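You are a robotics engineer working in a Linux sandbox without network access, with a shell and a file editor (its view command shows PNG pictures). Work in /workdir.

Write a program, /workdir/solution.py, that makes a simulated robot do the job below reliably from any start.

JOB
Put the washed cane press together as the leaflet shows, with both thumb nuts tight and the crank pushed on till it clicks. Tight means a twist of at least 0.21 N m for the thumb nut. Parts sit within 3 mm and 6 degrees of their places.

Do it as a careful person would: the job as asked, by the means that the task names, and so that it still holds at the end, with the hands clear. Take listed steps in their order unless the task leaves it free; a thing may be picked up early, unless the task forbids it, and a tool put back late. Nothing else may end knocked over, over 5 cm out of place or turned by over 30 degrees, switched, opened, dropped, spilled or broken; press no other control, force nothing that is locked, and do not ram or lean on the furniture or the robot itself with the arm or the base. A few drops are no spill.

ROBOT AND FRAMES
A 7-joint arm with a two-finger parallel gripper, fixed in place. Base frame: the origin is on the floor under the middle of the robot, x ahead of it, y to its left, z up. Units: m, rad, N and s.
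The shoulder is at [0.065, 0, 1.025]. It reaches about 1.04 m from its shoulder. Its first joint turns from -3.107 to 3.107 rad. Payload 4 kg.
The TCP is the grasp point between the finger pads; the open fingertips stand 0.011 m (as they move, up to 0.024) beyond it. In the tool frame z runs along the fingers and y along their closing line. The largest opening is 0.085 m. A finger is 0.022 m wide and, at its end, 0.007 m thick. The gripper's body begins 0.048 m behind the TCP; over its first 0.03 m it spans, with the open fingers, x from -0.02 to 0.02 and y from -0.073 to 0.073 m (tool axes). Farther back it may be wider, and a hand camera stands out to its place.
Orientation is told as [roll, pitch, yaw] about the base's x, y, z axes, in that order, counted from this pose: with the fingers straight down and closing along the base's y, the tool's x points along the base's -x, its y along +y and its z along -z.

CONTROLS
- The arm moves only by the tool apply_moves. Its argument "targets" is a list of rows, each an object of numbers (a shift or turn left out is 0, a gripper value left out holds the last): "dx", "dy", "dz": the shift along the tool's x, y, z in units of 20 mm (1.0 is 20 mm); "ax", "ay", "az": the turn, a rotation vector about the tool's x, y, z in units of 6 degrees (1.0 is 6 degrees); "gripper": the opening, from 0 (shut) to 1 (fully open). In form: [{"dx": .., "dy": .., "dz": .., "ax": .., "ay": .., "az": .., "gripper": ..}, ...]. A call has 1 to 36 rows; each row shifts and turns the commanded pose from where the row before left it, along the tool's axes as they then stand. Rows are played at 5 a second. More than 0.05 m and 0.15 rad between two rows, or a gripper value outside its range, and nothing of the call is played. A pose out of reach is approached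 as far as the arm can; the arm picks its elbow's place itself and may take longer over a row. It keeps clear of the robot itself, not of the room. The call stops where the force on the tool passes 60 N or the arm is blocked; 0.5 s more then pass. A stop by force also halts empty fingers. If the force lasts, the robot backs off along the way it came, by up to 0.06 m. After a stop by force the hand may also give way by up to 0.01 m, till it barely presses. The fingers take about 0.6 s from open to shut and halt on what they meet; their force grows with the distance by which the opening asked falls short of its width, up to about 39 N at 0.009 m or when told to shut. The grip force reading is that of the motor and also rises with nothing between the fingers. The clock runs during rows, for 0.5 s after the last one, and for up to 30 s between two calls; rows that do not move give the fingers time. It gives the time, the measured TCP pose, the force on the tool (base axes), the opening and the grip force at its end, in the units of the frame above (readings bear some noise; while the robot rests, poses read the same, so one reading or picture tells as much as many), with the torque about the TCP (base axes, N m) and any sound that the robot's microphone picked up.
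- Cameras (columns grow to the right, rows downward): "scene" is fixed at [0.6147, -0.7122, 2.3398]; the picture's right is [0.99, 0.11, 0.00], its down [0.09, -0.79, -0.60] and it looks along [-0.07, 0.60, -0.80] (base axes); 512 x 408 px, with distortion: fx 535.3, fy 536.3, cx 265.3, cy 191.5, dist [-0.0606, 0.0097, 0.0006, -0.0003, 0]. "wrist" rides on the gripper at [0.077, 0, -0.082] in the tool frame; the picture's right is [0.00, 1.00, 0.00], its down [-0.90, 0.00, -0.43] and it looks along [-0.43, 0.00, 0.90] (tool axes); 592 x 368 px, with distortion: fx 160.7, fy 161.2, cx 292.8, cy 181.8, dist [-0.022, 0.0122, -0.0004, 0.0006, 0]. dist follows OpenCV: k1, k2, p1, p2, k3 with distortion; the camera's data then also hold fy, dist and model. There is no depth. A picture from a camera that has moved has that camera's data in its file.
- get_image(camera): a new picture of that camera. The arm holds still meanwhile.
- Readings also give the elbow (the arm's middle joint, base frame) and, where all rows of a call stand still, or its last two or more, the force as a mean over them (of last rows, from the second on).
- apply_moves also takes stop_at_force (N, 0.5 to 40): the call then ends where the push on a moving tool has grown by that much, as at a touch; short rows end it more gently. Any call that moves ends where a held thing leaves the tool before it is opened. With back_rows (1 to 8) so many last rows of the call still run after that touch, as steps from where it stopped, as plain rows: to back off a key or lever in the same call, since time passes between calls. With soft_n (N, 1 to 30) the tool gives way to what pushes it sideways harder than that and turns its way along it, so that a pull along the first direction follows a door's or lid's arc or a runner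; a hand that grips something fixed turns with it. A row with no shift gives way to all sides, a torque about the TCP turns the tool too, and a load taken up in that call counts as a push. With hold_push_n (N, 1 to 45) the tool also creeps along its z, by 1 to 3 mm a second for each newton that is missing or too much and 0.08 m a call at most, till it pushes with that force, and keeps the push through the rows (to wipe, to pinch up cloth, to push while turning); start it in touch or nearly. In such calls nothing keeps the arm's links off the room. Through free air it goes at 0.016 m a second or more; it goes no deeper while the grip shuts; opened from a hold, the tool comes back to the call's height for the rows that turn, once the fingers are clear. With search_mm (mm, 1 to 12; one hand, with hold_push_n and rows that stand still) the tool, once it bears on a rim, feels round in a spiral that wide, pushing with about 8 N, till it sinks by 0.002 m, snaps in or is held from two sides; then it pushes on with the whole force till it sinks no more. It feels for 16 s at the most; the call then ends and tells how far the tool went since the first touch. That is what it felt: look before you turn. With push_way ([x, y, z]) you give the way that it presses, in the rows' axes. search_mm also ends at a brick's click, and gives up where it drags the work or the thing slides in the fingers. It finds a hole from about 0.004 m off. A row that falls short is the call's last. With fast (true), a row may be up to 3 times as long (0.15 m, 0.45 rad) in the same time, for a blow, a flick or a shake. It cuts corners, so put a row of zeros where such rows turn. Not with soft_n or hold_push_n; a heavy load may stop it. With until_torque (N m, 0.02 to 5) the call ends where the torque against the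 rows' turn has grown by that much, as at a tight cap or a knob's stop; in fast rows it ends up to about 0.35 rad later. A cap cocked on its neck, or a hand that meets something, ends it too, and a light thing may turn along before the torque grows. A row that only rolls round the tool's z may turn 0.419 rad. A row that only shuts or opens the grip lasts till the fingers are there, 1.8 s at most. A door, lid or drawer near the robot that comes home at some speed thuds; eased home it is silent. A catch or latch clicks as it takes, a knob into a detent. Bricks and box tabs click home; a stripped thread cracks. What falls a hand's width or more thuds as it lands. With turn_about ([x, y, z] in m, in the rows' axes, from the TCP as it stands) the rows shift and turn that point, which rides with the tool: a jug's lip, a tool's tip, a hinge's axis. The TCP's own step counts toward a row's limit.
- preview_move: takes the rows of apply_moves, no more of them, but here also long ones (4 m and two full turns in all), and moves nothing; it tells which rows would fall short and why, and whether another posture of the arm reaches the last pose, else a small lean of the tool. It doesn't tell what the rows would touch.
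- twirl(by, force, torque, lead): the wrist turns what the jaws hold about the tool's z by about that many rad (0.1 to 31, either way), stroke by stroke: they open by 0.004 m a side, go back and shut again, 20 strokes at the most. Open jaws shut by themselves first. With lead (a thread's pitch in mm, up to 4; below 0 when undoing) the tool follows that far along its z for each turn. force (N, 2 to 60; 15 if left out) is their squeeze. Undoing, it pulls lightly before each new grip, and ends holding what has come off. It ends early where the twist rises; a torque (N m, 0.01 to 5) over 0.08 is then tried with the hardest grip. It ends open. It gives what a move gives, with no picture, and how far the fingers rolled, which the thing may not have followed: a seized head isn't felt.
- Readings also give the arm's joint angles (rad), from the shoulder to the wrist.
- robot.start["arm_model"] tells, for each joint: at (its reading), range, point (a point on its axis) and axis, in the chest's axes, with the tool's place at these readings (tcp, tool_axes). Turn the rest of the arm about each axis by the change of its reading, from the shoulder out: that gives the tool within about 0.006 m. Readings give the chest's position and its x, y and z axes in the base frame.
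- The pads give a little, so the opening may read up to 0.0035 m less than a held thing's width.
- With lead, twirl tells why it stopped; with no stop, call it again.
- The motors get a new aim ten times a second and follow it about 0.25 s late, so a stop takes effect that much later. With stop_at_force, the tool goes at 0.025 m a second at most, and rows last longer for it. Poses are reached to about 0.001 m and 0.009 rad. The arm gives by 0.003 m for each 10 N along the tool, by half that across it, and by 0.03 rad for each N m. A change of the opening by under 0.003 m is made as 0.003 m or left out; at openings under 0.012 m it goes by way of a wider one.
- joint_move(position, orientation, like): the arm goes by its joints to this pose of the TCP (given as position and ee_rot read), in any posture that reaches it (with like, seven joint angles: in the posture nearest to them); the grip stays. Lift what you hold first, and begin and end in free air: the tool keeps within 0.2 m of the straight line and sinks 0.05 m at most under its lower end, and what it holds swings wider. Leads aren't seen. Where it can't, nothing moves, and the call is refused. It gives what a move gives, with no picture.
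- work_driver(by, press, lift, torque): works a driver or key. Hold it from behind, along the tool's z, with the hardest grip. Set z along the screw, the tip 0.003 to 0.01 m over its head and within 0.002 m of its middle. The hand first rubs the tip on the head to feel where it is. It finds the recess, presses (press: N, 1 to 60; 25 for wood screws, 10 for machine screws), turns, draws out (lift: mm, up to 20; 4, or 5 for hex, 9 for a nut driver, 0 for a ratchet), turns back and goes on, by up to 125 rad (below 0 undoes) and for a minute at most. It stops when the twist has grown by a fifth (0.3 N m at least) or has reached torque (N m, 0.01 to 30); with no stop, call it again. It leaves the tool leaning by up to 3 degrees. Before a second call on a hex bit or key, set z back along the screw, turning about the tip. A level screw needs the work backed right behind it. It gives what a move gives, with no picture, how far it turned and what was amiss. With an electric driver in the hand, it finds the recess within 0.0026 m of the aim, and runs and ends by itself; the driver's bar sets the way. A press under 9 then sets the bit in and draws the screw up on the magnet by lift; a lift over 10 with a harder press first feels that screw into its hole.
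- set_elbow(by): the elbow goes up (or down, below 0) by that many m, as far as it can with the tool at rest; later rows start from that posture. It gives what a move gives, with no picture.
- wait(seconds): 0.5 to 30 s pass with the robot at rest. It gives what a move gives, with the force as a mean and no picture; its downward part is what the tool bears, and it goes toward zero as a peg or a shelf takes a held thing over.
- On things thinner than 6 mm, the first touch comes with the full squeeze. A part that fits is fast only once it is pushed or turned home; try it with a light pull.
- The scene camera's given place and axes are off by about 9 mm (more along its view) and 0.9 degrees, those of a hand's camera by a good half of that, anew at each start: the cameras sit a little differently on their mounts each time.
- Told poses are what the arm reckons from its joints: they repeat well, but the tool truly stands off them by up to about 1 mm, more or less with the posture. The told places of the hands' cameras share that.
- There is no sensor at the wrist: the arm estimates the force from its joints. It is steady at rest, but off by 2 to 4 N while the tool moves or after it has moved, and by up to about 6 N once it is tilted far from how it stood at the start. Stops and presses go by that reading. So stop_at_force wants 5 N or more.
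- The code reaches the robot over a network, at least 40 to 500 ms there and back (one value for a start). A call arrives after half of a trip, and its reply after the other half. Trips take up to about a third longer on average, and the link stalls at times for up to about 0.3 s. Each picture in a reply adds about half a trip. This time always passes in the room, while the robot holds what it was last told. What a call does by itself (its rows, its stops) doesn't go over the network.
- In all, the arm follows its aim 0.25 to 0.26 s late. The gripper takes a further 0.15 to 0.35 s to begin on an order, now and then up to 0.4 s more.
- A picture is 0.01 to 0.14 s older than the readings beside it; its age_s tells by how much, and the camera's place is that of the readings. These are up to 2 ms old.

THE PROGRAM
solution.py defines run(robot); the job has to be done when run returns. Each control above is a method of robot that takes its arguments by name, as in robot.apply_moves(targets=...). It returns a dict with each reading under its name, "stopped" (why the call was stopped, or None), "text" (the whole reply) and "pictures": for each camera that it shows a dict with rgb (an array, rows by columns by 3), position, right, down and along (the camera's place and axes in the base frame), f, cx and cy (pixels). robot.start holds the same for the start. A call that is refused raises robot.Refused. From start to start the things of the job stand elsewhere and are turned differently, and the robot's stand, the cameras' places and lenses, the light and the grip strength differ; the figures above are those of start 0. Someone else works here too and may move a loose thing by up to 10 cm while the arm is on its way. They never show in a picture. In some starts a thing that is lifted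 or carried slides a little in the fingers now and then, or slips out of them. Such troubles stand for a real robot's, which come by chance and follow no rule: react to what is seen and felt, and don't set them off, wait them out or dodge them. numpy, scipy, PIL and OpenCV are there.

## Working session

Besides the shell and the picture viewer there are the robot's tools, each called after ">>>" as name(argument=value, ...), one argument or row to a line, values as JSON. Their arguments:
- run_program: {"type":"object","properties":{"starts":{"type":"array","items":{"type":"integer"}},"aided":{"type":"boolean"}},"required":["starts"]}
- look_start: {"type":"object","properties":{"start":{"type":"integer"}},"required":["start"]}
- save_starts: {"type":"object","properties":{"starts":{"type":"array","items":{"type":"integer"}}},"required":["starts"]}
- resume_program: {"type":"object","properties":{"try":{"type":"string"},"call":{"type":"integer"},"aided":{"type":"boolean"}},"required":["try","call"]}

Start 0 reads:
t: 0.0
position: [0.0485, 0.3733, 1.0861]
ee_rot: [0.0, 0.0, -0.002]
force: [0.0, 0.0, 0.0]
wrist_torque: [0.0, 0.0, 0.0]
opening: 0.0851
grasp_force: 0.0
joint angles: [1.578, 0.15, -0.023, 1.566, 0.003, 1.426, 1.538]
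elbow: [0.065, 0.063, 1.4411]
chest position: [0.0001, -0.0, 1.0248]
chest axes: [[1.0, -0.0002, 0.0], [0.0002, 1.0, 0.0], [0.0, 0.0, 1.0]]
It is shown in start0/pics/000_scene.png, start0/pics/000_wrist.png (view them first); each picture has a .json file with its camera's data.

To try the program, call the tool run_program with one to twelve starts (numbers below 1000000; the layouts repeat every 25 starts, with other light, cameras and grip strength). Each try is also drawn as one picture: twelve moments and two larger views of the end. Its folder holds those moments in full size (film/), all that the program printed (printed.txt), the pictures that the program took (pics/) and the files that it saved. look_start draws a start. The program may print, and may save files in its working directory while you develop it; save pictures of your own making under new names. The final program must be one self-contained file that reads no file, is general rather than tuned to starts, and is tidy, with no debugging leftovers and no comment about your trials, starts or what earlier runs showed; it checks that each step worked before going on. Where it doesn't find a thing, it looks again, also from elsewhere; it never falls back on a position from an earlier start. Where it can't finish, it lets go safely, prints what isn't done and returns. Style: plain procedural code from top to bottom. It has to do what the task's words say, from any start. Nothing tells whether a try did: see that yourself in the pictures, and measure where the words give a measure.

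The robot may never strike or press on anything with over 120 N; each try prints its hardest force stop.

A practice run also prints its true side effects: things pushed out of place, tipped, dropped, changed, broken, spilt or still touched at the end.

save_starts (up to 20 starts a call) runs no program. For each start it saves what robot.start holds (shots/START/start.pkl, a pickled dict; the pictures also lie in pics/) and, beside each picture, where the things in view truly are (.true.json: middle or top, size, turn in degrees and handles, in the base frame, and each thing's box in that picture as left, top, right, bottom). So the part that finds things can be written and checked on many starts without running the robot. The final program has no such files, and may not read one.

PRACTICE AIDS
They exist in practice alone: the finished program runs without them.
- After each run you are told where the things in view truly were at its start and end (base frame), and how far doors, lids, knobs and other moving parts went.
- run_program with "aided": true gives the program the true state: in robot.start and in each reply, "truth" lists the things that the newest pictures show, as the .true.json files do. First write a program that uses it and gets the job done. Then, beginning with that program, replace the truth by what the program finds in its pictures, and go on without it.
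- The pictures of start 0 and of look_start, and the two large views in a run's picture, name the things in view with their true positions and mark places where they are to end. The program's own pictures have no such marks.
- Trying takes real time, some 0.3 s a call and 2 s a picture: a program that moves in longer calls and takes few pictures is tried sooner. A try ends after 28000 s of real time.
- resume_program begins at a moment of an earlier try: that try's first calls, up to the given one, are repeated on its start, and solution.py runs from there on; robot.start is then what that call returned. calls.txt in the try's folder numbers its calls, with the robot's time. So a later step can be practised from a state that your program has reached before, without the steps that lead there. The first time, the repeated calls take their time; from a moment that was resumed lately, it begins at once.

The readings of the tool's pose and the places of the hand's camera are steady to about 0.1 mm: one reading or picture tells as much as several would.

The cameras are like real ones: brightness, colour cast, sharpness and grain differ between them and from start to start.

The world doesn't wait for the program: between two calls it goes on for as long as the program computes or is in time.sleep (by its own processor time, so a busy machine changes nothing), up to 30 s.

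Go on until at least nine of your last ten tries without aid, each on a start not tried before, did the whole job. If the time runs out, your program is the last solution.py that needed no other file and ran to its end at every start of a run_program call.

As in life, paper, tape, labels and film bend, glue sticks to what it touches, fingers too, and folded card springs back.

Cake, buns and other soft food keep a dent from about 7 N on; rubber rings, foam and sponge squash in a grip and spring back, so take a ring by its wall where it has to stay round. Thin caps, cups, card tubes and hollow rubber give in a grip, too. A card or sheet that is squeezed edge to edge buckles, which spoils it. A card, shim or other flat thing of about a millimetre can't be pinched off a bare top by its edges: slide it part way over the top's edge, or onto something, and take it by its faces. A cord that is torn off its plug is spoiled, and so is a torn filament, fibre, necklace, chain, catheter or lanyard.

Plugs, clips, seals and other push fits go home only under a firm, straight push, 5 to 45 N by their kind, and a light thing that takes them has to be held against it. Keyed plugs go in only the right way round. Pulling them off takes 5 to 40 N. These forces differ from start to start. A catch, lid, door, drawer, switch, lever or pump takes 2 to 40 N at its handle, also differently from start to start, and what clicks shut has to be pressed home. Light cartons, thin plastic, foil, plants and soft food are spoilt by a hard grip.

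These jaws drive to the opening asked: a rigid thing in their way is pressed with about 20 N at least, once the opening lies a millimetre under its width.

```bash
cd /workdir; ls -laR . | head -50; cat start0/pics/*.json; nproc; free -g; python3 -c "import cv2, numpy, scipy; print(cv2.__version__, numpy.__version__, scipy.__version__)"
```

```text
.:
total 16
drwxr-xr-x  4 agent agent 4096 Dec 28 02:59 .
drwxr-xr-x 22 root  root  4096 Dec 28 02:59 ..
drwxr-xr-x  2 agent agent 4096 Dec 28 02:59 pics
drwxr-xr-x  3 agent agent 4096 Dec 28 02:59 start0

./pics:
total 8
drwxr-xr-x 2 agent agent 4096 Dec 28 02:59 .
drwxr-xr-x 4 agent agent 4096 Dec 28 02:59 ..

./start0:
total 12
drwxr-xr-x 3 agent agent 4096 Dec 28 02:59 .
drwxr-xr-x 4 agent agent 4096 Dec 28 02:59 ..
drwxr-xr-x 2 agent agent 4096 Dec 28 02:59 pics

./start0/pics:
total 616
drwxr-xr-x 2 agent agent   4096 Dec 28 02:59 .
drwxr-xr-x 3 agent agent   4096 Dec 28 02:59 ..
-rw-r--r-- 1 agent agent    276 Jan  1  1970 000_scene.json
-rw-r--r-- 1 agent agent 291527 Jan  1  1970 000_scene.png
-rw-r--r-- 1 agent agent    271 Jan  1  1970 000_wrist.json
-rw-r--r-- 1 agent agent 318641 Jan  1  1970 000_wrist.png
{"position": [0.6147, -0.7122, 2.3398], "right": [0.9941, 0.1083, 0.0], "down": [0.0865, -0.7938, -0.602], "along": [-0.0652, 0.5985, -0.7985], "f": 535.3, "cx": 265.3, "cy": 191.5, "fy": 536.3, "dist": [-0.0606, 0.0097, 0.0006, -0.0003, 0], "model": "radial", "age_s": 0.034}{"position": [-0.0298, 0.3741, 1.1681], "right": [0.0022, 1.0, -0.0], "down": [0.9034, -0.002, 0.4288], "along": [0.4288, -0.001, -0.9034], "f": 160.7, "cx": 292.8, "cy": 181.8, "fy": 161.2, "dist": [-0.022, 0.0122, -0.0004, 0.0006, 0], "model": "radial", "age_s": 0.041}2
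               total        used        free      shared  buff/cache   available
Mem:               3           0           3           0           0           3
Swap:              0           0           0
4.12.0 2.3.5 1.16.1
```

View /workdir/start0/pics/000_scene.png

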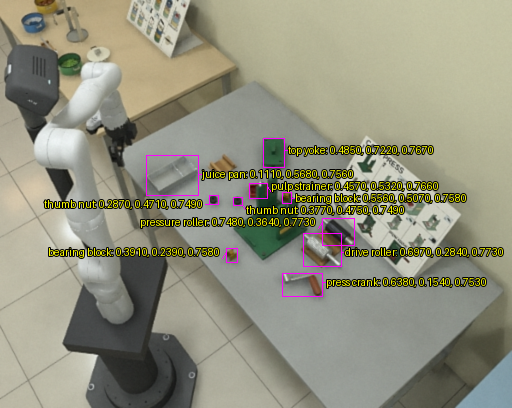

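View /workdir/start0/pics/000_wrist.png

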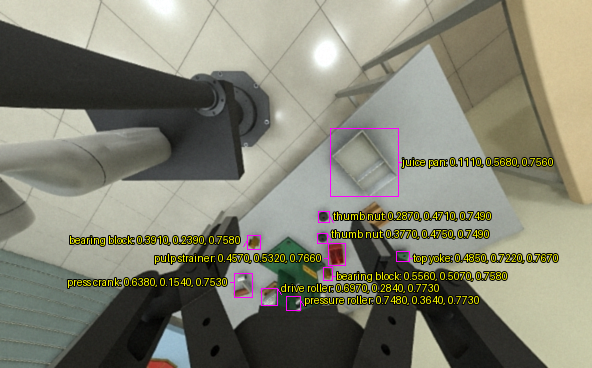

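>>> save_starts(
  starts=[0,1,2,3,4,5,6,7,8,9,10,11,12],
)

```text
shots/0: start.pkl, pics/000_scene.true.json, pics/000_wrist.true.json
shots/1: start.pkl, pics/000_scene.true.json, pics/000_wrist.true.json
shots/2: start.pkl, pics/000_scene.true.json, pics/000_wrist.true.json
shots/3: start.pkl, pics/000_scene.true.json, pics/000_wrist.true.json
shots/4: start.pkl, pics/000_scene.true.json, pics/000_wrist.true.json
shots/5: start.pkl, pics/000_scene.true.json, pics/000_wrist.true.json
shots/6: start.pkl, pics/000_scene.true.json, pics/000_wrist.true.json
shots/7: start.pkl, pics/000_scene.true.json, pics/000_wrist.true.json
shots/8: start.pkl, pics/000_scene.true.json, pics/000_wrist.true.json
shots/9: start.pkl, pics/000_scene.true.json, pics/000_wrist.true.json
shots/10: start.pkl, pics/000_scene.true.json, pics/000_wrist.true.json
shots/11: start.pkl, pics/000_scene.true.json, pics/000_wrist.true.json
shots/12: start.pkl, pics/000_scene.true.json, pics/000_wrist.true.json
```

>>> look_start(
  start=1,
)

```text
t: 0.0
position: [0.0338, 0.3747, 1.1815]
ee_rot: [0.0, 0.0, 0.0]
force: [0.0, 0.0, 0.0]
wrist_torque: [0.0, 0.0, 0.0]
opening: 0.0853
grasp_force: 0.0
joint angles: [1.637, 0.155, 0.002, 1.253, 0.0, 1.731, 1.504]
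elbow: [0.0609, 0.0649, 1.4401]
chest position: [0.0001, 0.0001, 1.0248]
chest axes: [[1.0, -0.0002, 0.0], [0.0002, 1.0, 0.0], [0.0, 0.0, 1.0]]
pictures: runs/002_start1/pics/000_scene.png, runs/002_start1/pics/000_wrist.png
```

```bash
cd /workdir; ls -R shots/0 runs; cat shots/0/pics/000_scene.true.json; echo; cat shots/0/pics/000_wrist.true.json; echo; python3 -c "
import pickle
d=pickle.load(open('shots/0/start.pkl','rb'))
for k,v in d.items():
    if k=='pictures':
        for c,p in v.items():
            print(c,{a:(b if a!='rgb' else b.shape) for a,b in p.items()})
    else: print(k,repr(v))
"
```

```text
runs:
002_start1

runs/002_start1:
pics

runs/002_start1/pics:
000_scene.json
000_scene.png
000_wrist.json
000_wrist.png

shots/0:
pics
start.pkl

shots/0/pics:
000_scene.json
000_scene.png
000_scene.true.json
000_wrist.json
000_wrist.png
000_wrist.true.json
{"time_s": 0.0, "things": [{"name": "juice pan", "centre": [0.111, 0.568, 0.756], "size": [0.093, 0.17, 0.032], "yaw": 135.0, "tilt": 0, "foot_top_z": [0.74, 0.772], "box": [146, 155, 198, 195]}, {"name": "pulp strainer", "centre": [0.457, 0.532, 0.766], "size": [0.085, 0.05, 0.052], "yaw": 12.0, "tilt": 0, "foot_top_z": [0.74, 0.792], "handles": [[0.457, 0.532, 0.782]], "box": [249, 183, 267, 198]}, {"name": "drive roller", "centre": [0.697, 0.284, 0.773], "size": [0.048, 0.048, 0.163], "yaw": 107.0, "tilt": 90, "foot_top_z": [0.749, 0.797], "box": [303, 233, 341, 266]}, {"name": "bearing block", "centre": [0.556, 0.507, 0.758], "size": [0.023, 0.028, 0.037], "yaw": -104.0, "tilt": 0, "foot_top_z": [0.74, 0.777], "box": [282, 192, 291, 203]}, {"name": "bearing block", "centre": [0.391, 0.239, 0.758], "size": [0.023, 0.028, 0.037], "yaw": 133.0, "tilt": 0, "foot_top_z": [0.74, 0.777], "box": [226, 248, 237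, 262]}, {"name": "pressure roller", "centre": [0.748, 0.364, 0.773], "size": [0.048, 0.048, 0.136], "yaw": 58.0, "tilt": 90, "foot_top_z": [0.749, 0.797], "box": [322, 218, 354, 245]}, {"name": "top yoke", "centre": [0.485, 0.722, 0.767], "size": [0.14, 0.084, 0.055], "yaw": 95.0, "tilt": 0, "foot_top_z": [0.74, 0.794], "handles": [[0.485, 0.722, 0.784]], "box": [263, 138, 284, 167]}, {"name": "thumb nut", "centre": [0.377, 0.475, 0.749], "size": [0.032, 0.032, 0.018], "yaw": 8.0, "tilt": 0, "foot_top_z": [0.74, 0.758], "box": [233, 197, 242, 205]}, {"name": "thumb nut", "centre": [0.287, 0.471, 0.749], "size": [0.032, 0.032, 0.018], "yaw": 112.0, "tilt": 0, "foot_top_z": [0.74, 0.758], "box": [209, 195, 218, 204]}, {"name": "press crank", "centre": [0.638, 0.154, 0.753], "size": [0.108, 0.026, 0.098], "yaw": 22.0, "tilt": 90, "foot_top_z": [0.74, 0.766], "handles": [[0.682, 0.155, 0.753]], "box": [282, 273, 322, 296]}]}
{"time_s": 0.0, "things": [{"name": "juice pan", "centre": [0.111, 0.568, 0.756], "size": [0.093, 0.17, 0.032], "yaw": 135.0, "tilt": 0, "foot_top_z": [0.74, 0.772], "box": [330, 128, 398, 196]}, {"name": "pulp strainer", "centre": [0.457, 0.532, 0.766], "size": [0.085, 0.05, 0.052], "yaw": 12.0, "tilt": 0, "foot_top_z": [0.74, 0.792], "handles": [[0.457, 0.532, 0.782]], "box": [328, 243, 345, 265]}, {"name": "drive roller", "centre": [0.697, 0.284, 0.773], "size": [0.048, 0.048, 0.163], "yaw": 107.0, "tilt": 90, "foot_top_z": [0.749, 0.797], "box": [261, 288, 277, 305]}, {"name": "bearing block", "centre": [0.556, 0.507, 0.758], "size": [0.023, 0.028, 0.037], "yaw": -104.0, "tilt": 0, "foot_top_z": [0.74, 0.777], "box": [323, 267, 332, 280]}, {"name": "bearing block", "centre": [0.391, 0.239, 0.758], "size": [0.023, 0.028, 0.037], "yaw": 133.0, "tilt":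 0, "foot_top_z": [0.74, 0.777], "box": [247, 235, 260, 249]}, {"name": "pressure roller", "centre": [0.748, 0.364, 0.773], "size": [0.048, 0.048, 0.136], "yaw": 58.0, "tilt": 90, "foot_top_z": [0.749, 0.797], "box": [286, 296, 300, 310]}, {"name": "top yoke", "centre": [0.485, 0.722, 0.767], "size": [0.14, 0.084, 0.055], "yaw": 95.0, "tilt": 0, "foot_top_z": [0.74, 0.794], "handles": [[0.485, 0.722, 0.784]], "box": [396, 251, 409, 261]}, {"name": "thumb nut", "centre": [0.377, 0.475, 0.749], "size": [0.032, 0.032, 0.018], "yaw": 8.0, "tilt": 0, "foot_top_z": [0.74, 0.758], "box": [317, 233, 327, 243]}, {"name": "thumb nut", "centre": [0.287, 0.471, 0.749], "size": [0.032, 0.032, 0.018], "yaw": 112.0, "tilt": 0, "foot_top_z": [0.74, 0.758], "box": [318, 211, 329, 222]}, {"name": "press crank", "centre": [0.638, 0.154, 0.753], "size": [0.108, 0.026, 0.098], "yaw": 22.0, "tilt": 90, "foot_top_z": [0.74, 0.766], "handles": [[0.682, 0.155, 0.753]], "box": [234, 273, 252, 297]}]}
stopped None
text 't: 0.0\nposition: [0.0485, 0.3733, 1.0861]\nee_rot: [0.0, 0.0, -0.002]\nforce: [0.0, 0.0, 0.0]\nwrist_torque: [0.0, 0.0, 0.0]\nopening: 0.0851\ngrasp_force: 0.0\njoint angles: [1.578, 0.15, -0.023, 1.566, 0.003, 1.426, 1.538]\nelbow: [0.065, 0.063, 1.4411]\nchest position: [0.0001, -0.0, 1.0248]\nchest axes: [[1.0, -0.0002, 0.0], [0.0002, 1.0, 0.0], [0.0, 0.0, 1.0]]'
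t 0.0
position [0.0485, 0.3733, 1.0861]
ee_rot [0.0, 0.0, -0.002]
force [0.0, 0.0, 0.0]
wrist_torque [0.0, 0.0, 0.0]
opening 0.0851
grasp_force 0.0
joint angles [1.578, 0.15, -0.023, 1.566, 0.003, 1.426, 1.538]
elbow [0.065, 0.063, 1.4411]
chest position [0.0001, -0.0, 1.0248]
chest axes [[1.0, -0.0002, 0.0], [0.0002, 1.0, 0.0], [0.0, 0.0, 1.0]]
scene {'position': array([ 0.6147, -0.7122,  2.3398]), 'right': array([0.9941, 0.1083, 0.    ]), 'down': array([ 0.0865, -0.7938, -0.602 ]), 'along': array([-0.0652,  0.5985, -0.7985]), 'f': 535.3, 'cx': 265.3, 'cy': 191.5, 'fy': 536.3, 'dist': array([-0.0606,  0.0097,  0.0006, -0.0003,  0.    ]), 'model': 'radial', 'age_s': 0.034, 'rgb': (408, 512, 3)}
wrist {'position': array([-0.0298,  0.3741,  1.1681]), 'right': array([ 0.0022,  1.    , -0.    ]), 'down': array([ 0.9034, -0.002 ,  0.4288]), 'along': array([ 0.4288, -0.001 , -0.9034]), 'f': 160.7, 'cx': 292.8, 'cy': 181.8, 'fy': 161.2, 'dist': array([-0.022 ,  0.0122, -0.0004,  0.0006,  0.    ]), 'model': 'radial', 'age_s': 0.041, 'rgb': (368, 592, 3)}
arm_model {'at': [1.57865, 0.14957, -0.02339, 1.56608, 0.00384, 1.42611, 1.53798], 'range': [[-3.05433, 3.05433], [-2.19911, 2.19911], [-3.05433, 3.05433], [0.03491, 2.53073], [-3.05433, 3.05433], [-2.04204, 2.04204], [-3.05433, 3.05433]], 'point': [[0.06, 0.0, -0.1284], [0.0654, 0.0, 0.0], [0.0715, 0.0315, 0.208], [0.0649, 0.0626, 0.4161], [0.052, 0.2686, 0.386], [0.0485, 0.3733, 0.3707], [0.0484, 0.3733, 0.2033]], 'axis': [[0.0, 0.0, 1.0], [-1.0, -0.0078, 0.0], [0.0012, -0.1491, -0.9888], [-0.9995, -0.031, 0.0035], [0.0312, -0.989, 0.1444], [-0.9995, -0.0315, -0.0003], [-0.0003, 0.0001, 1.0]], 'slides': [False, False, False, False, False, False, False], 'tcp': [0.0484, 0.3733, 0.0612], 'tool_axes': [[-1.0, 0.0013, -0.0003], [0.0013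, 1.0, -0.0001], [0.0003, -0.0001, -1.0]]}
```

>>> save_starts(
  starts=[13,14,15,16,17,18,19,20,21,22,23,24],
)

```text
shots/13: start.pkl, pics/000_scene.true.json, pics/000_wrist.true.json
shots/14: start.pkl, pics/000_scene.true.json, pics/000_wrist.true.json
shots/15: start.pkl, pics/000_scene.true.json, pics/000_wrist.true.json
shots/16: start.pkl, pics/000_scene.true.json, pics/000_wrist.true.json
shots/17: start.pkl, pics/000_scene.true.json, pics/000_wrist.true.json
shots/18: start.pkl, pics/000_scene.true.json, pics/000_wrist.true.json
shots/19: start.pkl, pics/000_scene.true.json, pics/000_wrist.true.json
shots/20: start.pkl, pics/000_scene.true.json, pics/000_wrist.true.json
shots/21: start.pkl, pics/000_scene.true.json, pics/000_wrist.true.json
shots/22: start.pkl, pics/000_scene.true.json, pics/000_wrist.true.json
shots/23: start.pkl, pics/000_scene.true.json, pics/000_wrist.true.json
shots/24: start.pkl, pics/000_scene.true.json, pics/000_wrist.true.json
```

View /workdir/runs/002_start1/pics/000_scene.png

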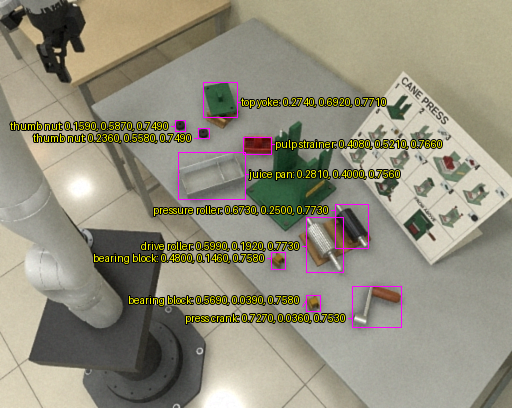

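```bash
cd /workdir; mkdir -p v; cat > mont.py <<'E'
import cv2,sys,numpy as np
def mont(files,out,cols,scale=1,crop=None):
    ims=[]
    for f in files:
        im=cv2.imread(f)
        if crop: im=im[crop[1]:crop[3],crop[0]:crop[2]]
        im=cv2.resize(im,None,fx=scale,fy=scale,interpolation=cv2.INTER_CUBIC)
        ims.append(im)
    h=max(i.shape[0] for i in ims);w=max(i.shape[1] for i in ims)
    rows=(len(ims)+cols-1)//cols
    M=np.zeros((rows*h,cols*w,3),np.uint8)
    for k,i in enumerate(ims):
        M[k//cols*h:k//cols*h+i.shape[0],k%cols*w:k%cols*w+i.shape[1]]=i
    cv2.imwrite(out,M)
if __name__=='__main__':
    mont(sys.argv[4:],sys.argv[1],int(sys.argv[2]),float(sys.argv[3]))
E
python3 mont.py v/m1.png 3 1.25 shots/{0..8}/pics/000_scene.png
python3 - <<'E'
import json,pickle
for s in range(25):
    d=pickle.load(open(f'/workdir/shots/{s}/start.pkl','rb'))
    t=json.load(open(f'/workdir/shots/{s}/pics/000_scene.true.json'))
    print(s,d['position'],d['chest position'],d['pictures']['scene']['rgb'].shape,round(d['pictures']['scene']['f']),d['pictures']['wrist']['rgb'].shape,round(d['pictures']['wrist']['f']))
    if s<6:
      for th in t['things']: print('    ',th['name'],th['centre'],th['size'],th['yaw'],th['tilt'],th['foot_top_z'])
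E
```

```text
0 [0.0485, 0.3733, 1.0861] [0.0001, -0.0, 1.0248] (408, 512, 3) 535 (368, 592, 3) 161
     juice pan [0.111, 0.568, 0.756] [0.093, 0.17, 0.032] 135.0 0 [0.74, 0.772]
     pulp strainer [0.457, 0.532, 0.766] [0.085, 0.05, 0.052] 12.0 0 [0.74, 0.792]
     drive roller [0.697, 0.284, 0.773] [0.048, 0.048, 0.163] 107.0 90 [0.749, 0.797]
     bearing block [0.556, 0.507, 0.758] [0.023, 0.028, 0.037] -104.0 0 [0.74, 0.777]
     bearing block [0.391, 0.239, 0.758] [0.023, 0.028, 0.037] 133.0 0 [0.74, 0.777]
     pressure roller [0.748, 0.364, 0.773] [0.048, 0.048, 0.136] 58.0 90 [0.749, 0.797]
     top yoke [0.485, 0.722, 0.767] [0.14, 0.084, 0.055] 95.0 0 [0.74, 0.794]
     thumb nut [0.377, 0.475, 0.749] [0.032, 0.032, 0.018] 8.0 0 [0.74, 0.758]
     thumb nut [0.287, 0.471, 0.749] [0.032, 0.032, 0.018] 112.0 0 [0.74, 0.758]
     press crank [0.638, 0.154, 0.753] [0.108, 0.026, 0.098] 22.0 90 [0.74, 0.766]
1 [0.0338, 0.3747, 1.1815] [0.0001, 0.0001, 1.0248] (408, 512, 3) 421 (368, 592, 3) 161
     juice pan [0.281, 0.4, 0.756] [0.093, 0.17, 0.032] 114.0 0 [0.74, 0.772]
     pulp strainer [0.408, 0.521, 0.766] [0.085, 0.05, 0.052] -178.0 0 [0.74, 0.792]
     drive roller [0.599, 0.192, 0.773] [0.048, 0.048, 0.163] 88.0 90 [0.749, 0.797]
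     bearing block [0.569, 0.039, 0.758] [0.023, 0.028, 0.037] -158.0 0 [0.74, 0.777]
     bearing block [0.48, 0.146, 0.758] [0.023, 0.028, 0.037] -130.0 0 [0.74, 0.777]
     pressure roller [0.673, 0.25, 0.773] [0.048, 0.048, 0.136] 39.0 90 [0.749, 0.797]
     top yoke [0.274, 0.692, 0.771] [0.14, 0.084, 0.055] -72.0 3 [0.74, 0.802]
     thumb nut [0.159, 0.587, 0.749] [0.032, 0.032, 0.018] -44.0 0 [0.74, 0.758]
     thumb nut [0.236, 0.558, 0.749] [0.032, 0.032, 0.018] -118.0 0 [0.74, 0.758]
     press crank [0.727, 0.036, 0.753] [0.108, 0.026, 0.098] 74.0 90 [0.74, 0.766]
2 [0.3828, 0.2543, 1.1531] [0.0001, -0.0001, 1.0249] (408, 512, 3) 535 (368, 592, 3) 161
     juice pan [0.356, 0.513, 0.756] [0.093, 0.17, 0.032] 13.0 0 [0.74, 0.772]
     pulp strainer [0.46, 0.219, 0.766] [0.085, 0.05, 0.052] -138.0 0 [0.74, 0.792]
     drive roller [0.496, -0.116, 0.773] [0.048, 0.048, 0.163] 21.0 90 [0.749, 0.797]
     bearing block [0.343, 0.271, 0.758] [0.023, 0.028, 0.037] -13.0 0 [0.74, 0.777]
     bearing block [0.645, 0.067, 0.758] [0.023, 0.028, 0.037] 35.0 0 [0.74, 0.777]
     pressure roller [0.58, -0.161, 0.773] [0.048, 0.048, 0.136] -27.0 90 [0.749, 0.797]
     top yoke [0.658, 0.339, 0.771] [0.14, 0.084, 0.055] -116.0 0 [0.743, 0.798]
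     thumb nut [0.45, 0.312, 0.749] [0.032, 0.032, 0.018] 25.0 0 [0.74, 0.758]
     thumb nut [0.558, 0.209, 0.749] [0.032, 0.032, 0.018] -60.0 0 [0.74, 0.758]
     press crank [0.345, -0.211, 0.753] [0.108, 0.026, 0.098] -7.0 90 [0.74, 0.766]
3 [0.2847, 0.3285, 1.1231] [0.0, -0.0, 1.0247] (408, 512, 3) 535 (368, 592, 3) 161
     juice pan [0.283, 0.298, 0.756] [0.093, 0.17, 0.032] 79.0 0 [0.74, 0.772]
     pulp strainer [0.65, 0.504, 0.766] [0.085, 0.05, 0.052] -117.0 0 [0.74, 0.792]
     drive roller [0.713, 0.156, 0.773] [0.048, 0.048, 0.163] 118.0 90 [0.749, 0.797]
     bearing block [0.537, 0.173, 0.758] [0.023, 0.028, 0.037] -15.0 0 [0.74, 0.777]
     bearing block [0.606, 0.077, 0.758] [0.023, 0.028, 0.037] -27.0 0 [0.74, 0.777]
     pressure roller [0.747, 0.244, 0.773] [0.048, 0.048, 0.136] 69.0 90 [0.749, 0.797]
     top yoke [0.377, 0.461, 0.767] [0.14, 0.084, 0.055] 56.0 0 [0.74, 0.794]
     thumb nut [0.168, 0.515, 0.749] [0.032, 0.032, 0.018] -51.0 0 [0.74, 0.758]
     thumb nut [0.08, 0.553, 0.749] [0.032, 0.032, 0.018] 35.0 0 [0.74, 0.758]
     press crank [0.687, -0.049, 0.753] [0.108, 0.026, 0.098] 43.0 90 [0.74, 0.766]
     yoke rest [0.294, 0.569, 0.752] [0.07, 0.09, 0.024] -45.0 0 [0.74, 0.764]
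4 [0.3381, 0.165, 1.1316] [0.0001, 0.0, 1.0246] (408, 512, 3) 535 (368, 592, 3) 161
     juice pan [0.37, 0.22, 0.756] [0.093, 0.17, 0.032] -15.0 0 [0.74, 0.772]
     pulp strainer [0.579, -0.002, 0.766] [0.085, 0.05, 0.052] -83.0 0 [0.74, 0.792]
     drive roller [0.555, -0.368, 0.773] [0.048, 0.048, 0.163] 27.0 90 [0.749, 0.797]
     bearing block [0.682, -0.134, 0.758] [0.023, 0.028, 0.037] 146.0 0 [0.74, 0.777]
     bearing block [0.417, -0.005, 0.758] [0.023, 0.028, 0.037] 165.0 0 [0.74, 0.777]
     pressure roller [0.643, -0.404, 0.773] [0.048, 0.048, 0.136] -22.0 90 [0.749, 0.797]
     top yoke [0.393, -0.115, 0.767] [0.14, 0.084, 0.055] 11.0 0 [0.74, 0.794]
     thumb nut [0.506, 0.254, 0.749] [0.032, 0.032, 0.018] -86.0 0 [0.74, 0.758]
     thumb nut [0.371, 0.073, 0.749] [0.032, 0.032, 0.018] 61.0 0 [0.74, 0.758]
     press crank [0.355, -0.552, 0.753] [0.108, 0.026, 0.098] -6.0 90 [0.74, 0.766]
     yoke rest [0.56, 0.145, 0.752] [0.07, 0.09, 0.024] -90.0 0 [0.74, 0.764]
5 [0.0653, 0.3702, 1.1604] [-0.0001, -0.0002, 1.0248] (408, 512, 3) 535 (368, 592, 3) 161
     juice pan [0.188, 0.344, 0.756] [0.093, 0.17, 0.032] -142.0 0 [0.74, 0.772]
     pulp strainer [0.395, 0.404, 0.766] [0.085, 0.05, 0.052] 142.0 0 [0.74, 0.792]
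     drive roller [0.747, 0.074, 0.773] [0.048, 0.048, 0.163] 125.0 90 [0.749, 0.797]
     bearing block [0.5, 0.43, 0.758] [0.023, 0.028, 0.037] -10.0 0 [0.74, 0.777]
     bearing block [0.442, 0.182, 0.758] [0.023, 0.028, 0.037] -6.0 0 [0.74, 0.777]
     pressure roller [0.77, 0.166, 0.773] [0.048, 0.048, 0.136] 77.0 90 [0.749, 0.797]
     top yoke [0.19, 0.577, 0.767] [0.14, 0.084, 0.055] -155.0 0 [0.74, 0.794]
     thumb nut [0.334, 0.184, 0.749] [0.032, 0.032, 0.018] 76.0 0 [0.74, 0.758]
     thumb nut [0.355, 0.262, 0.749] [0.032, 0.032, 0.018] 37.0 0 [0.74, 0.758]
     press crank [0.716, -0.117, 0.753] [0.108, 0.026, 0.098] 73.0 90 [0.74, 0.766]
6 [0.0968, 0.3637, 1.1839] [-0.0001, 0.0001, 1.0248] (408, 512, 3) 535 (368, 592, 3) 161
7 [0.0755, 0.3682, 1.0942] [-0.0, 0.0001, 1.0248] (408, 512, 3) 411 (368, 592, 3) 161
8 [0.071, 0.3696, 1.1517] [-0.0, -0.0, 1.0248] (408, 512, 3) 412 (368, 592, 3) 161
9 [0.0553, 0.3718, 1.1311] [0.0, -0.0, 1.0249] (408, 512, 3) 535 (368, 592, 3) 161
10 [0.1076, 0.3606, 1.1] [-0.0, -0.0001, 1.0249] (408, 512, 3) 383 (368, 592, 3) 161
11 [0.2625, 0.2695, 1.1739] [0.0001, 0.0, 1.0248] (408, 512, 3) 535 (368, 592, 3) 161
12 [0.215, 0.3094, 1.1548] [0.0001, 0.0, 1.0249] (408, 512, 3) 486 (368, 592, 3) 161
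13 [0.4547, 0.2982, 1.0873] [-0.0, 0.0001, 1.0248] (408, 512, 3) 527 (368, 592, 3) 161
14 [0.1738, 0.3332, 1.1853] [0.0001, 0.0001, 1.0248] (408, 512, 3) 535 (368, 592, 3) 161
15 [0.4172, 0.1936, 1.1863] [0.0001, 0.0001, 1.0248] (408, 512, 3) 535 (368, 592, 3) 161
16 [0.2002, 0.4085, 1.0864] [0.0, -0.0002, 1.0246] (408, 512, 3) 452 (368, 592, 3) 161
17 [0.3593, 0.1119, 1.1554] [0.0002, 0.0001, 1.0248] (408, 512, 3) 535 (368, 592, 3) 161
18 [0.2589, -0.2729, 1.1458] [0.0001, 0.0001, 1.0246] (408, 512, 3) 535 (368, 592, 3) 161
19 [0.447, -0.0008, 1.1245] [0.0, 0.0001, 1.0248] (408, 512, 3) 416 (368, 592, 3) 161
20 [0.364, -0.0979, 1.1642] [-0.0001, 0.0001, 1.0247] (408, 512, 3) 430 (368, 592, 3) 161
21 [0.4814, 0.0586, 1.0987] [-0.0, -0.0, 1.0248] (408, 512, 3) 535 (368, 592, 3) 161
22 [0.3505, 0.297, 1.1567] [-0.0001, 0.0, 1.0247] (408, 512, 3) 441 (368, 592, 3) 161
23 [0.3675, 0.0819, 1.1375] [0.0001, 0.0, 1.0248] (408, 512, 3) 535 (368, 592, 3) 161
24 [0.3218, 0.2891, 1.1455] [0.0, 0.0001, 1.0249] (408, 512, 3) 435 (368, 592, 3) 161
```

View /workdir/v/m1.png

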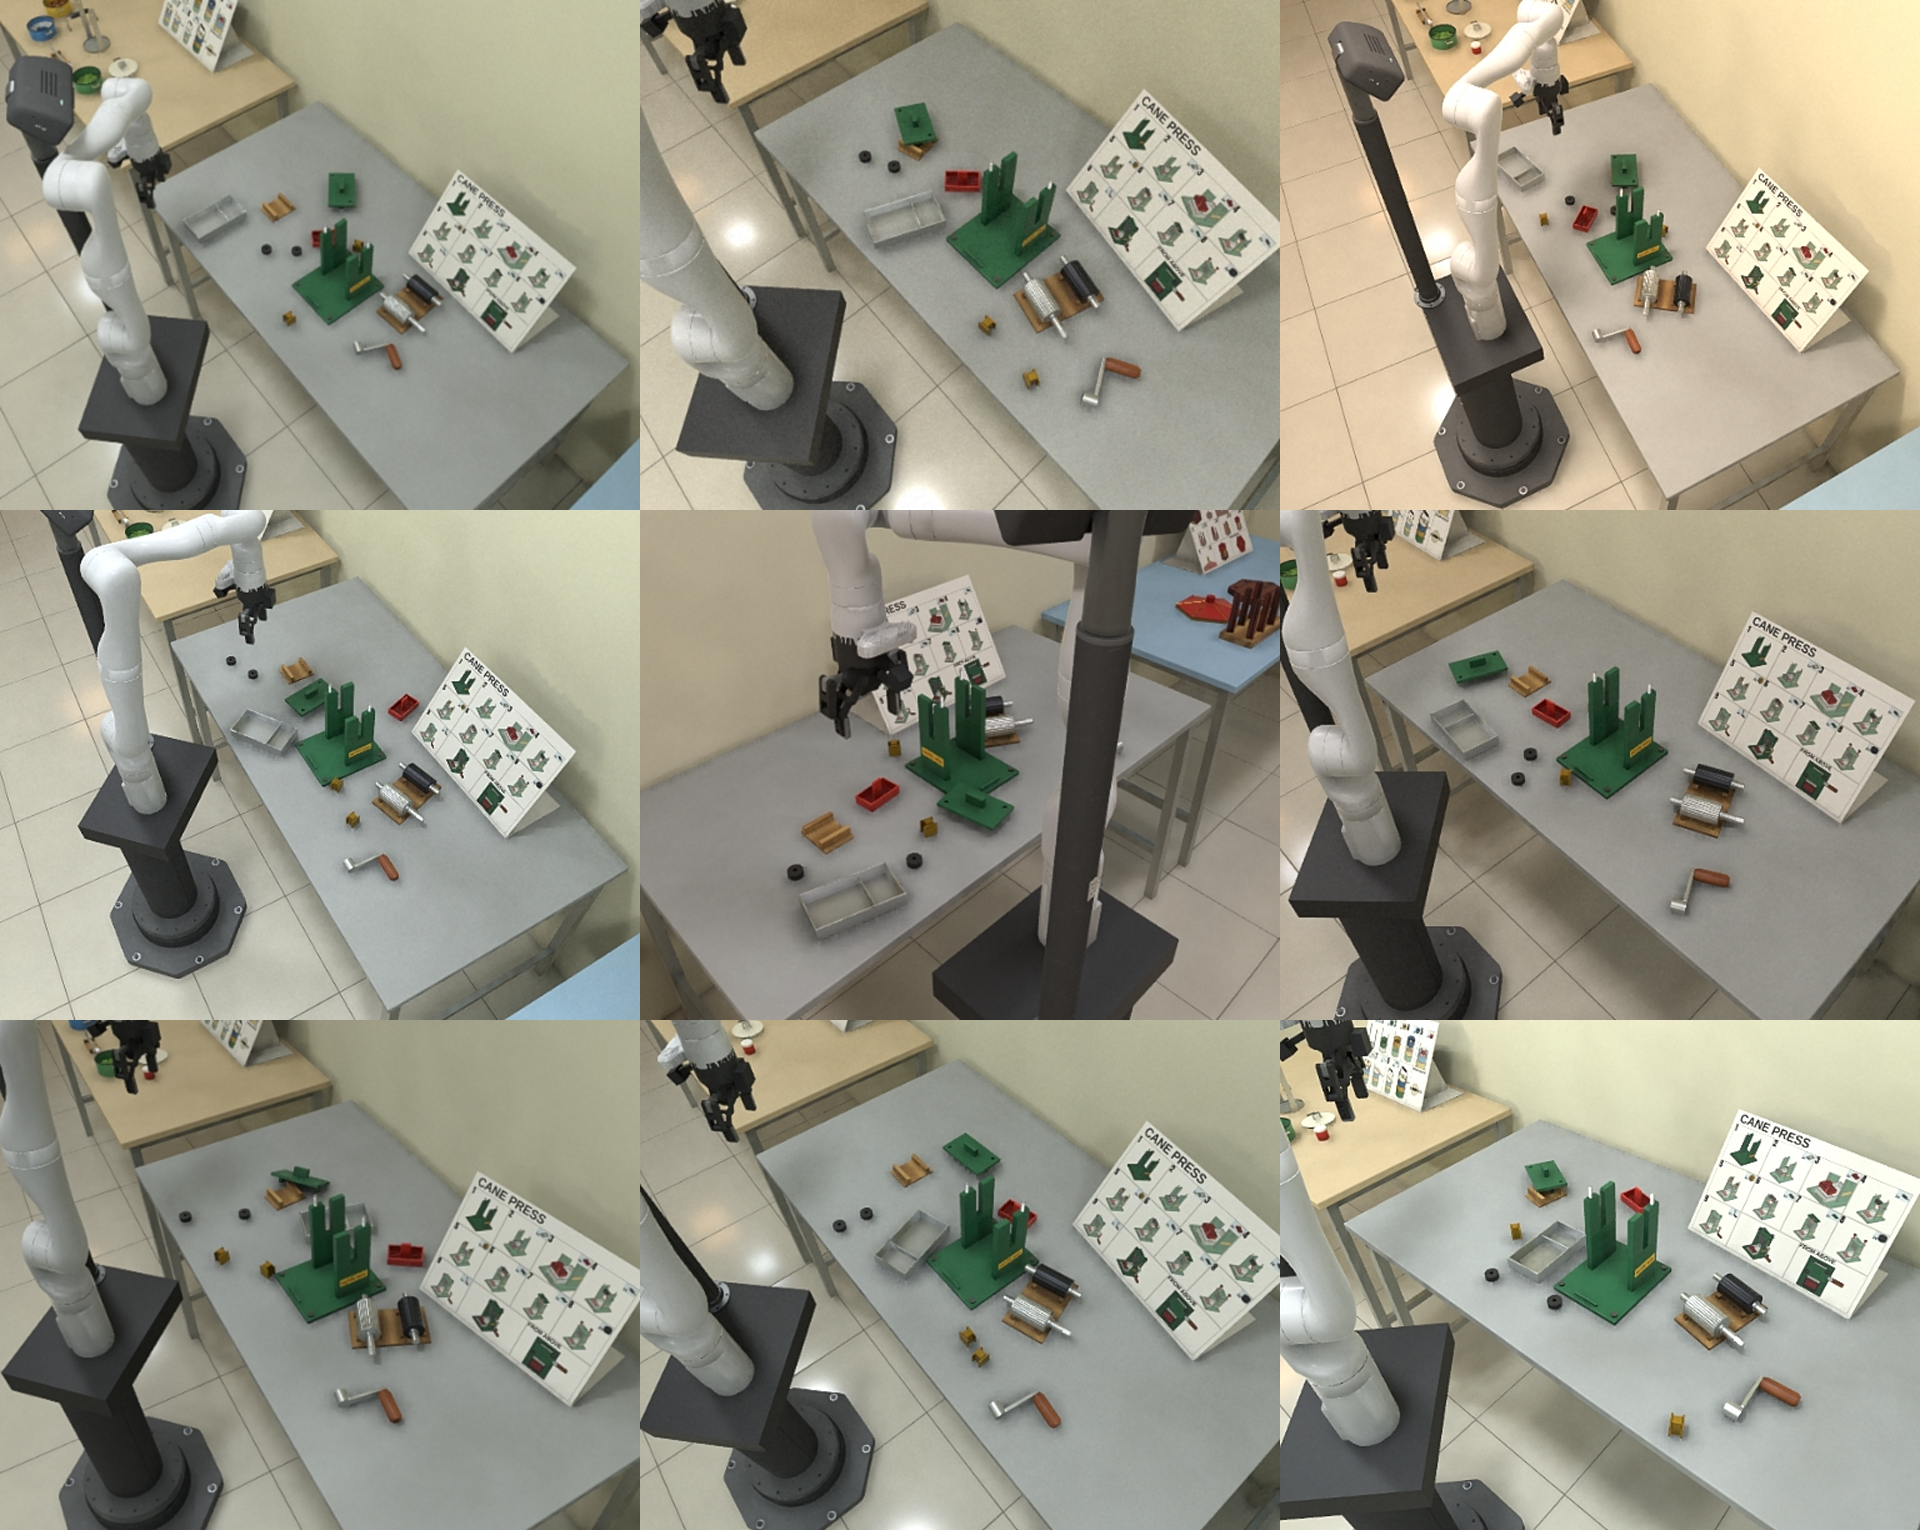

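```bash
cd /workdir; python3 mont.py v/m2.png 4 0.95 shots/{9..24}/pics/000_scene.png
python3 - <<'E'
import json,pickle,numpy as np
for s in range(25):
    t=json.load(open(f'/workdir/shots/{s}/pics/000_scene.true.json'))
    print(s,[ (th['name'][:10],th['tilt'],th['foot_top_z']) for th in t['things'] if th['name'] in('top yoke',) or (th['tilt'] not in (0,90))], len(t['things']), [th['name'] for th in t['things'] if th['name'] not in ('juice pan','pulp strainer','drive roller','bearing block','pressure roller','top yoke','thumb nut','press crank')])
E
```

```text
0 [('top yoke', 0, [0.74, 0.794])] 10 []
1 [('top yoke', 3, [0.74, 0.802])] 10 []
2 [('top yoke', 0, [0.743, 0.798])] 10 []
3 [('top yoke', 0, [0.74, 0.794])] 11 ['yoke rest']
4 [('top yoke', 0, [0.74, 0.794])] 11 ['yoke rest']
5 [('top yoke', 0, [0.74, 0.794])] 10 []
6 [('top yoke', 29, [0.722, 0.81])] 10 []
7 [('top yoke', 0, [0.74, 0.794])] 10 []
8 [('top yoke', 3, [0.739, 0.801])] 10 []
9 [('top yoke', 0, [0.74, 0.794])] 10 []
10 [('top yoke', 29, [0.722, 0.81])] 11 ['yoke rest']
11 [('top yoke', 0, [0.74, 0.794])] 10 []
12 [('top yoke', 3, [0.738, 0.802])] 10 []
13 [('top yoke', 3, [0.739, 0.801])] 11 ['roller cradle']
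14 [('top yoke', 3, [0.739, 0.801])] 10 []
15 [('top yoke', 28, [0.722, 0.817])] 10 []
16 [('top yoke', 0, [0.74, 0.794])] 11 ['yoke rest']
17 [('top yoke', 29, [0.722, 0.81])] 10 []
18 [('top yoke', 0, [0.74, 0.794])] 10 []
19 [('top yoke', 0, [0.74, 0.794])] 10 []
20 [('top yoke', 0, [0.74, 0.794])] 10 []
21 [('top yoke', 0, [0.74, 0.794])] 11 ['yoke rest']
22 [('top yoke', 3, [0.739, 0.801])] 10 []
23 [('top yoke', 0, [0.74, 0.794])] 11 ['roller cradle']
24 [('top yoke', 29, [0.722, 0.81])] 10 []
```

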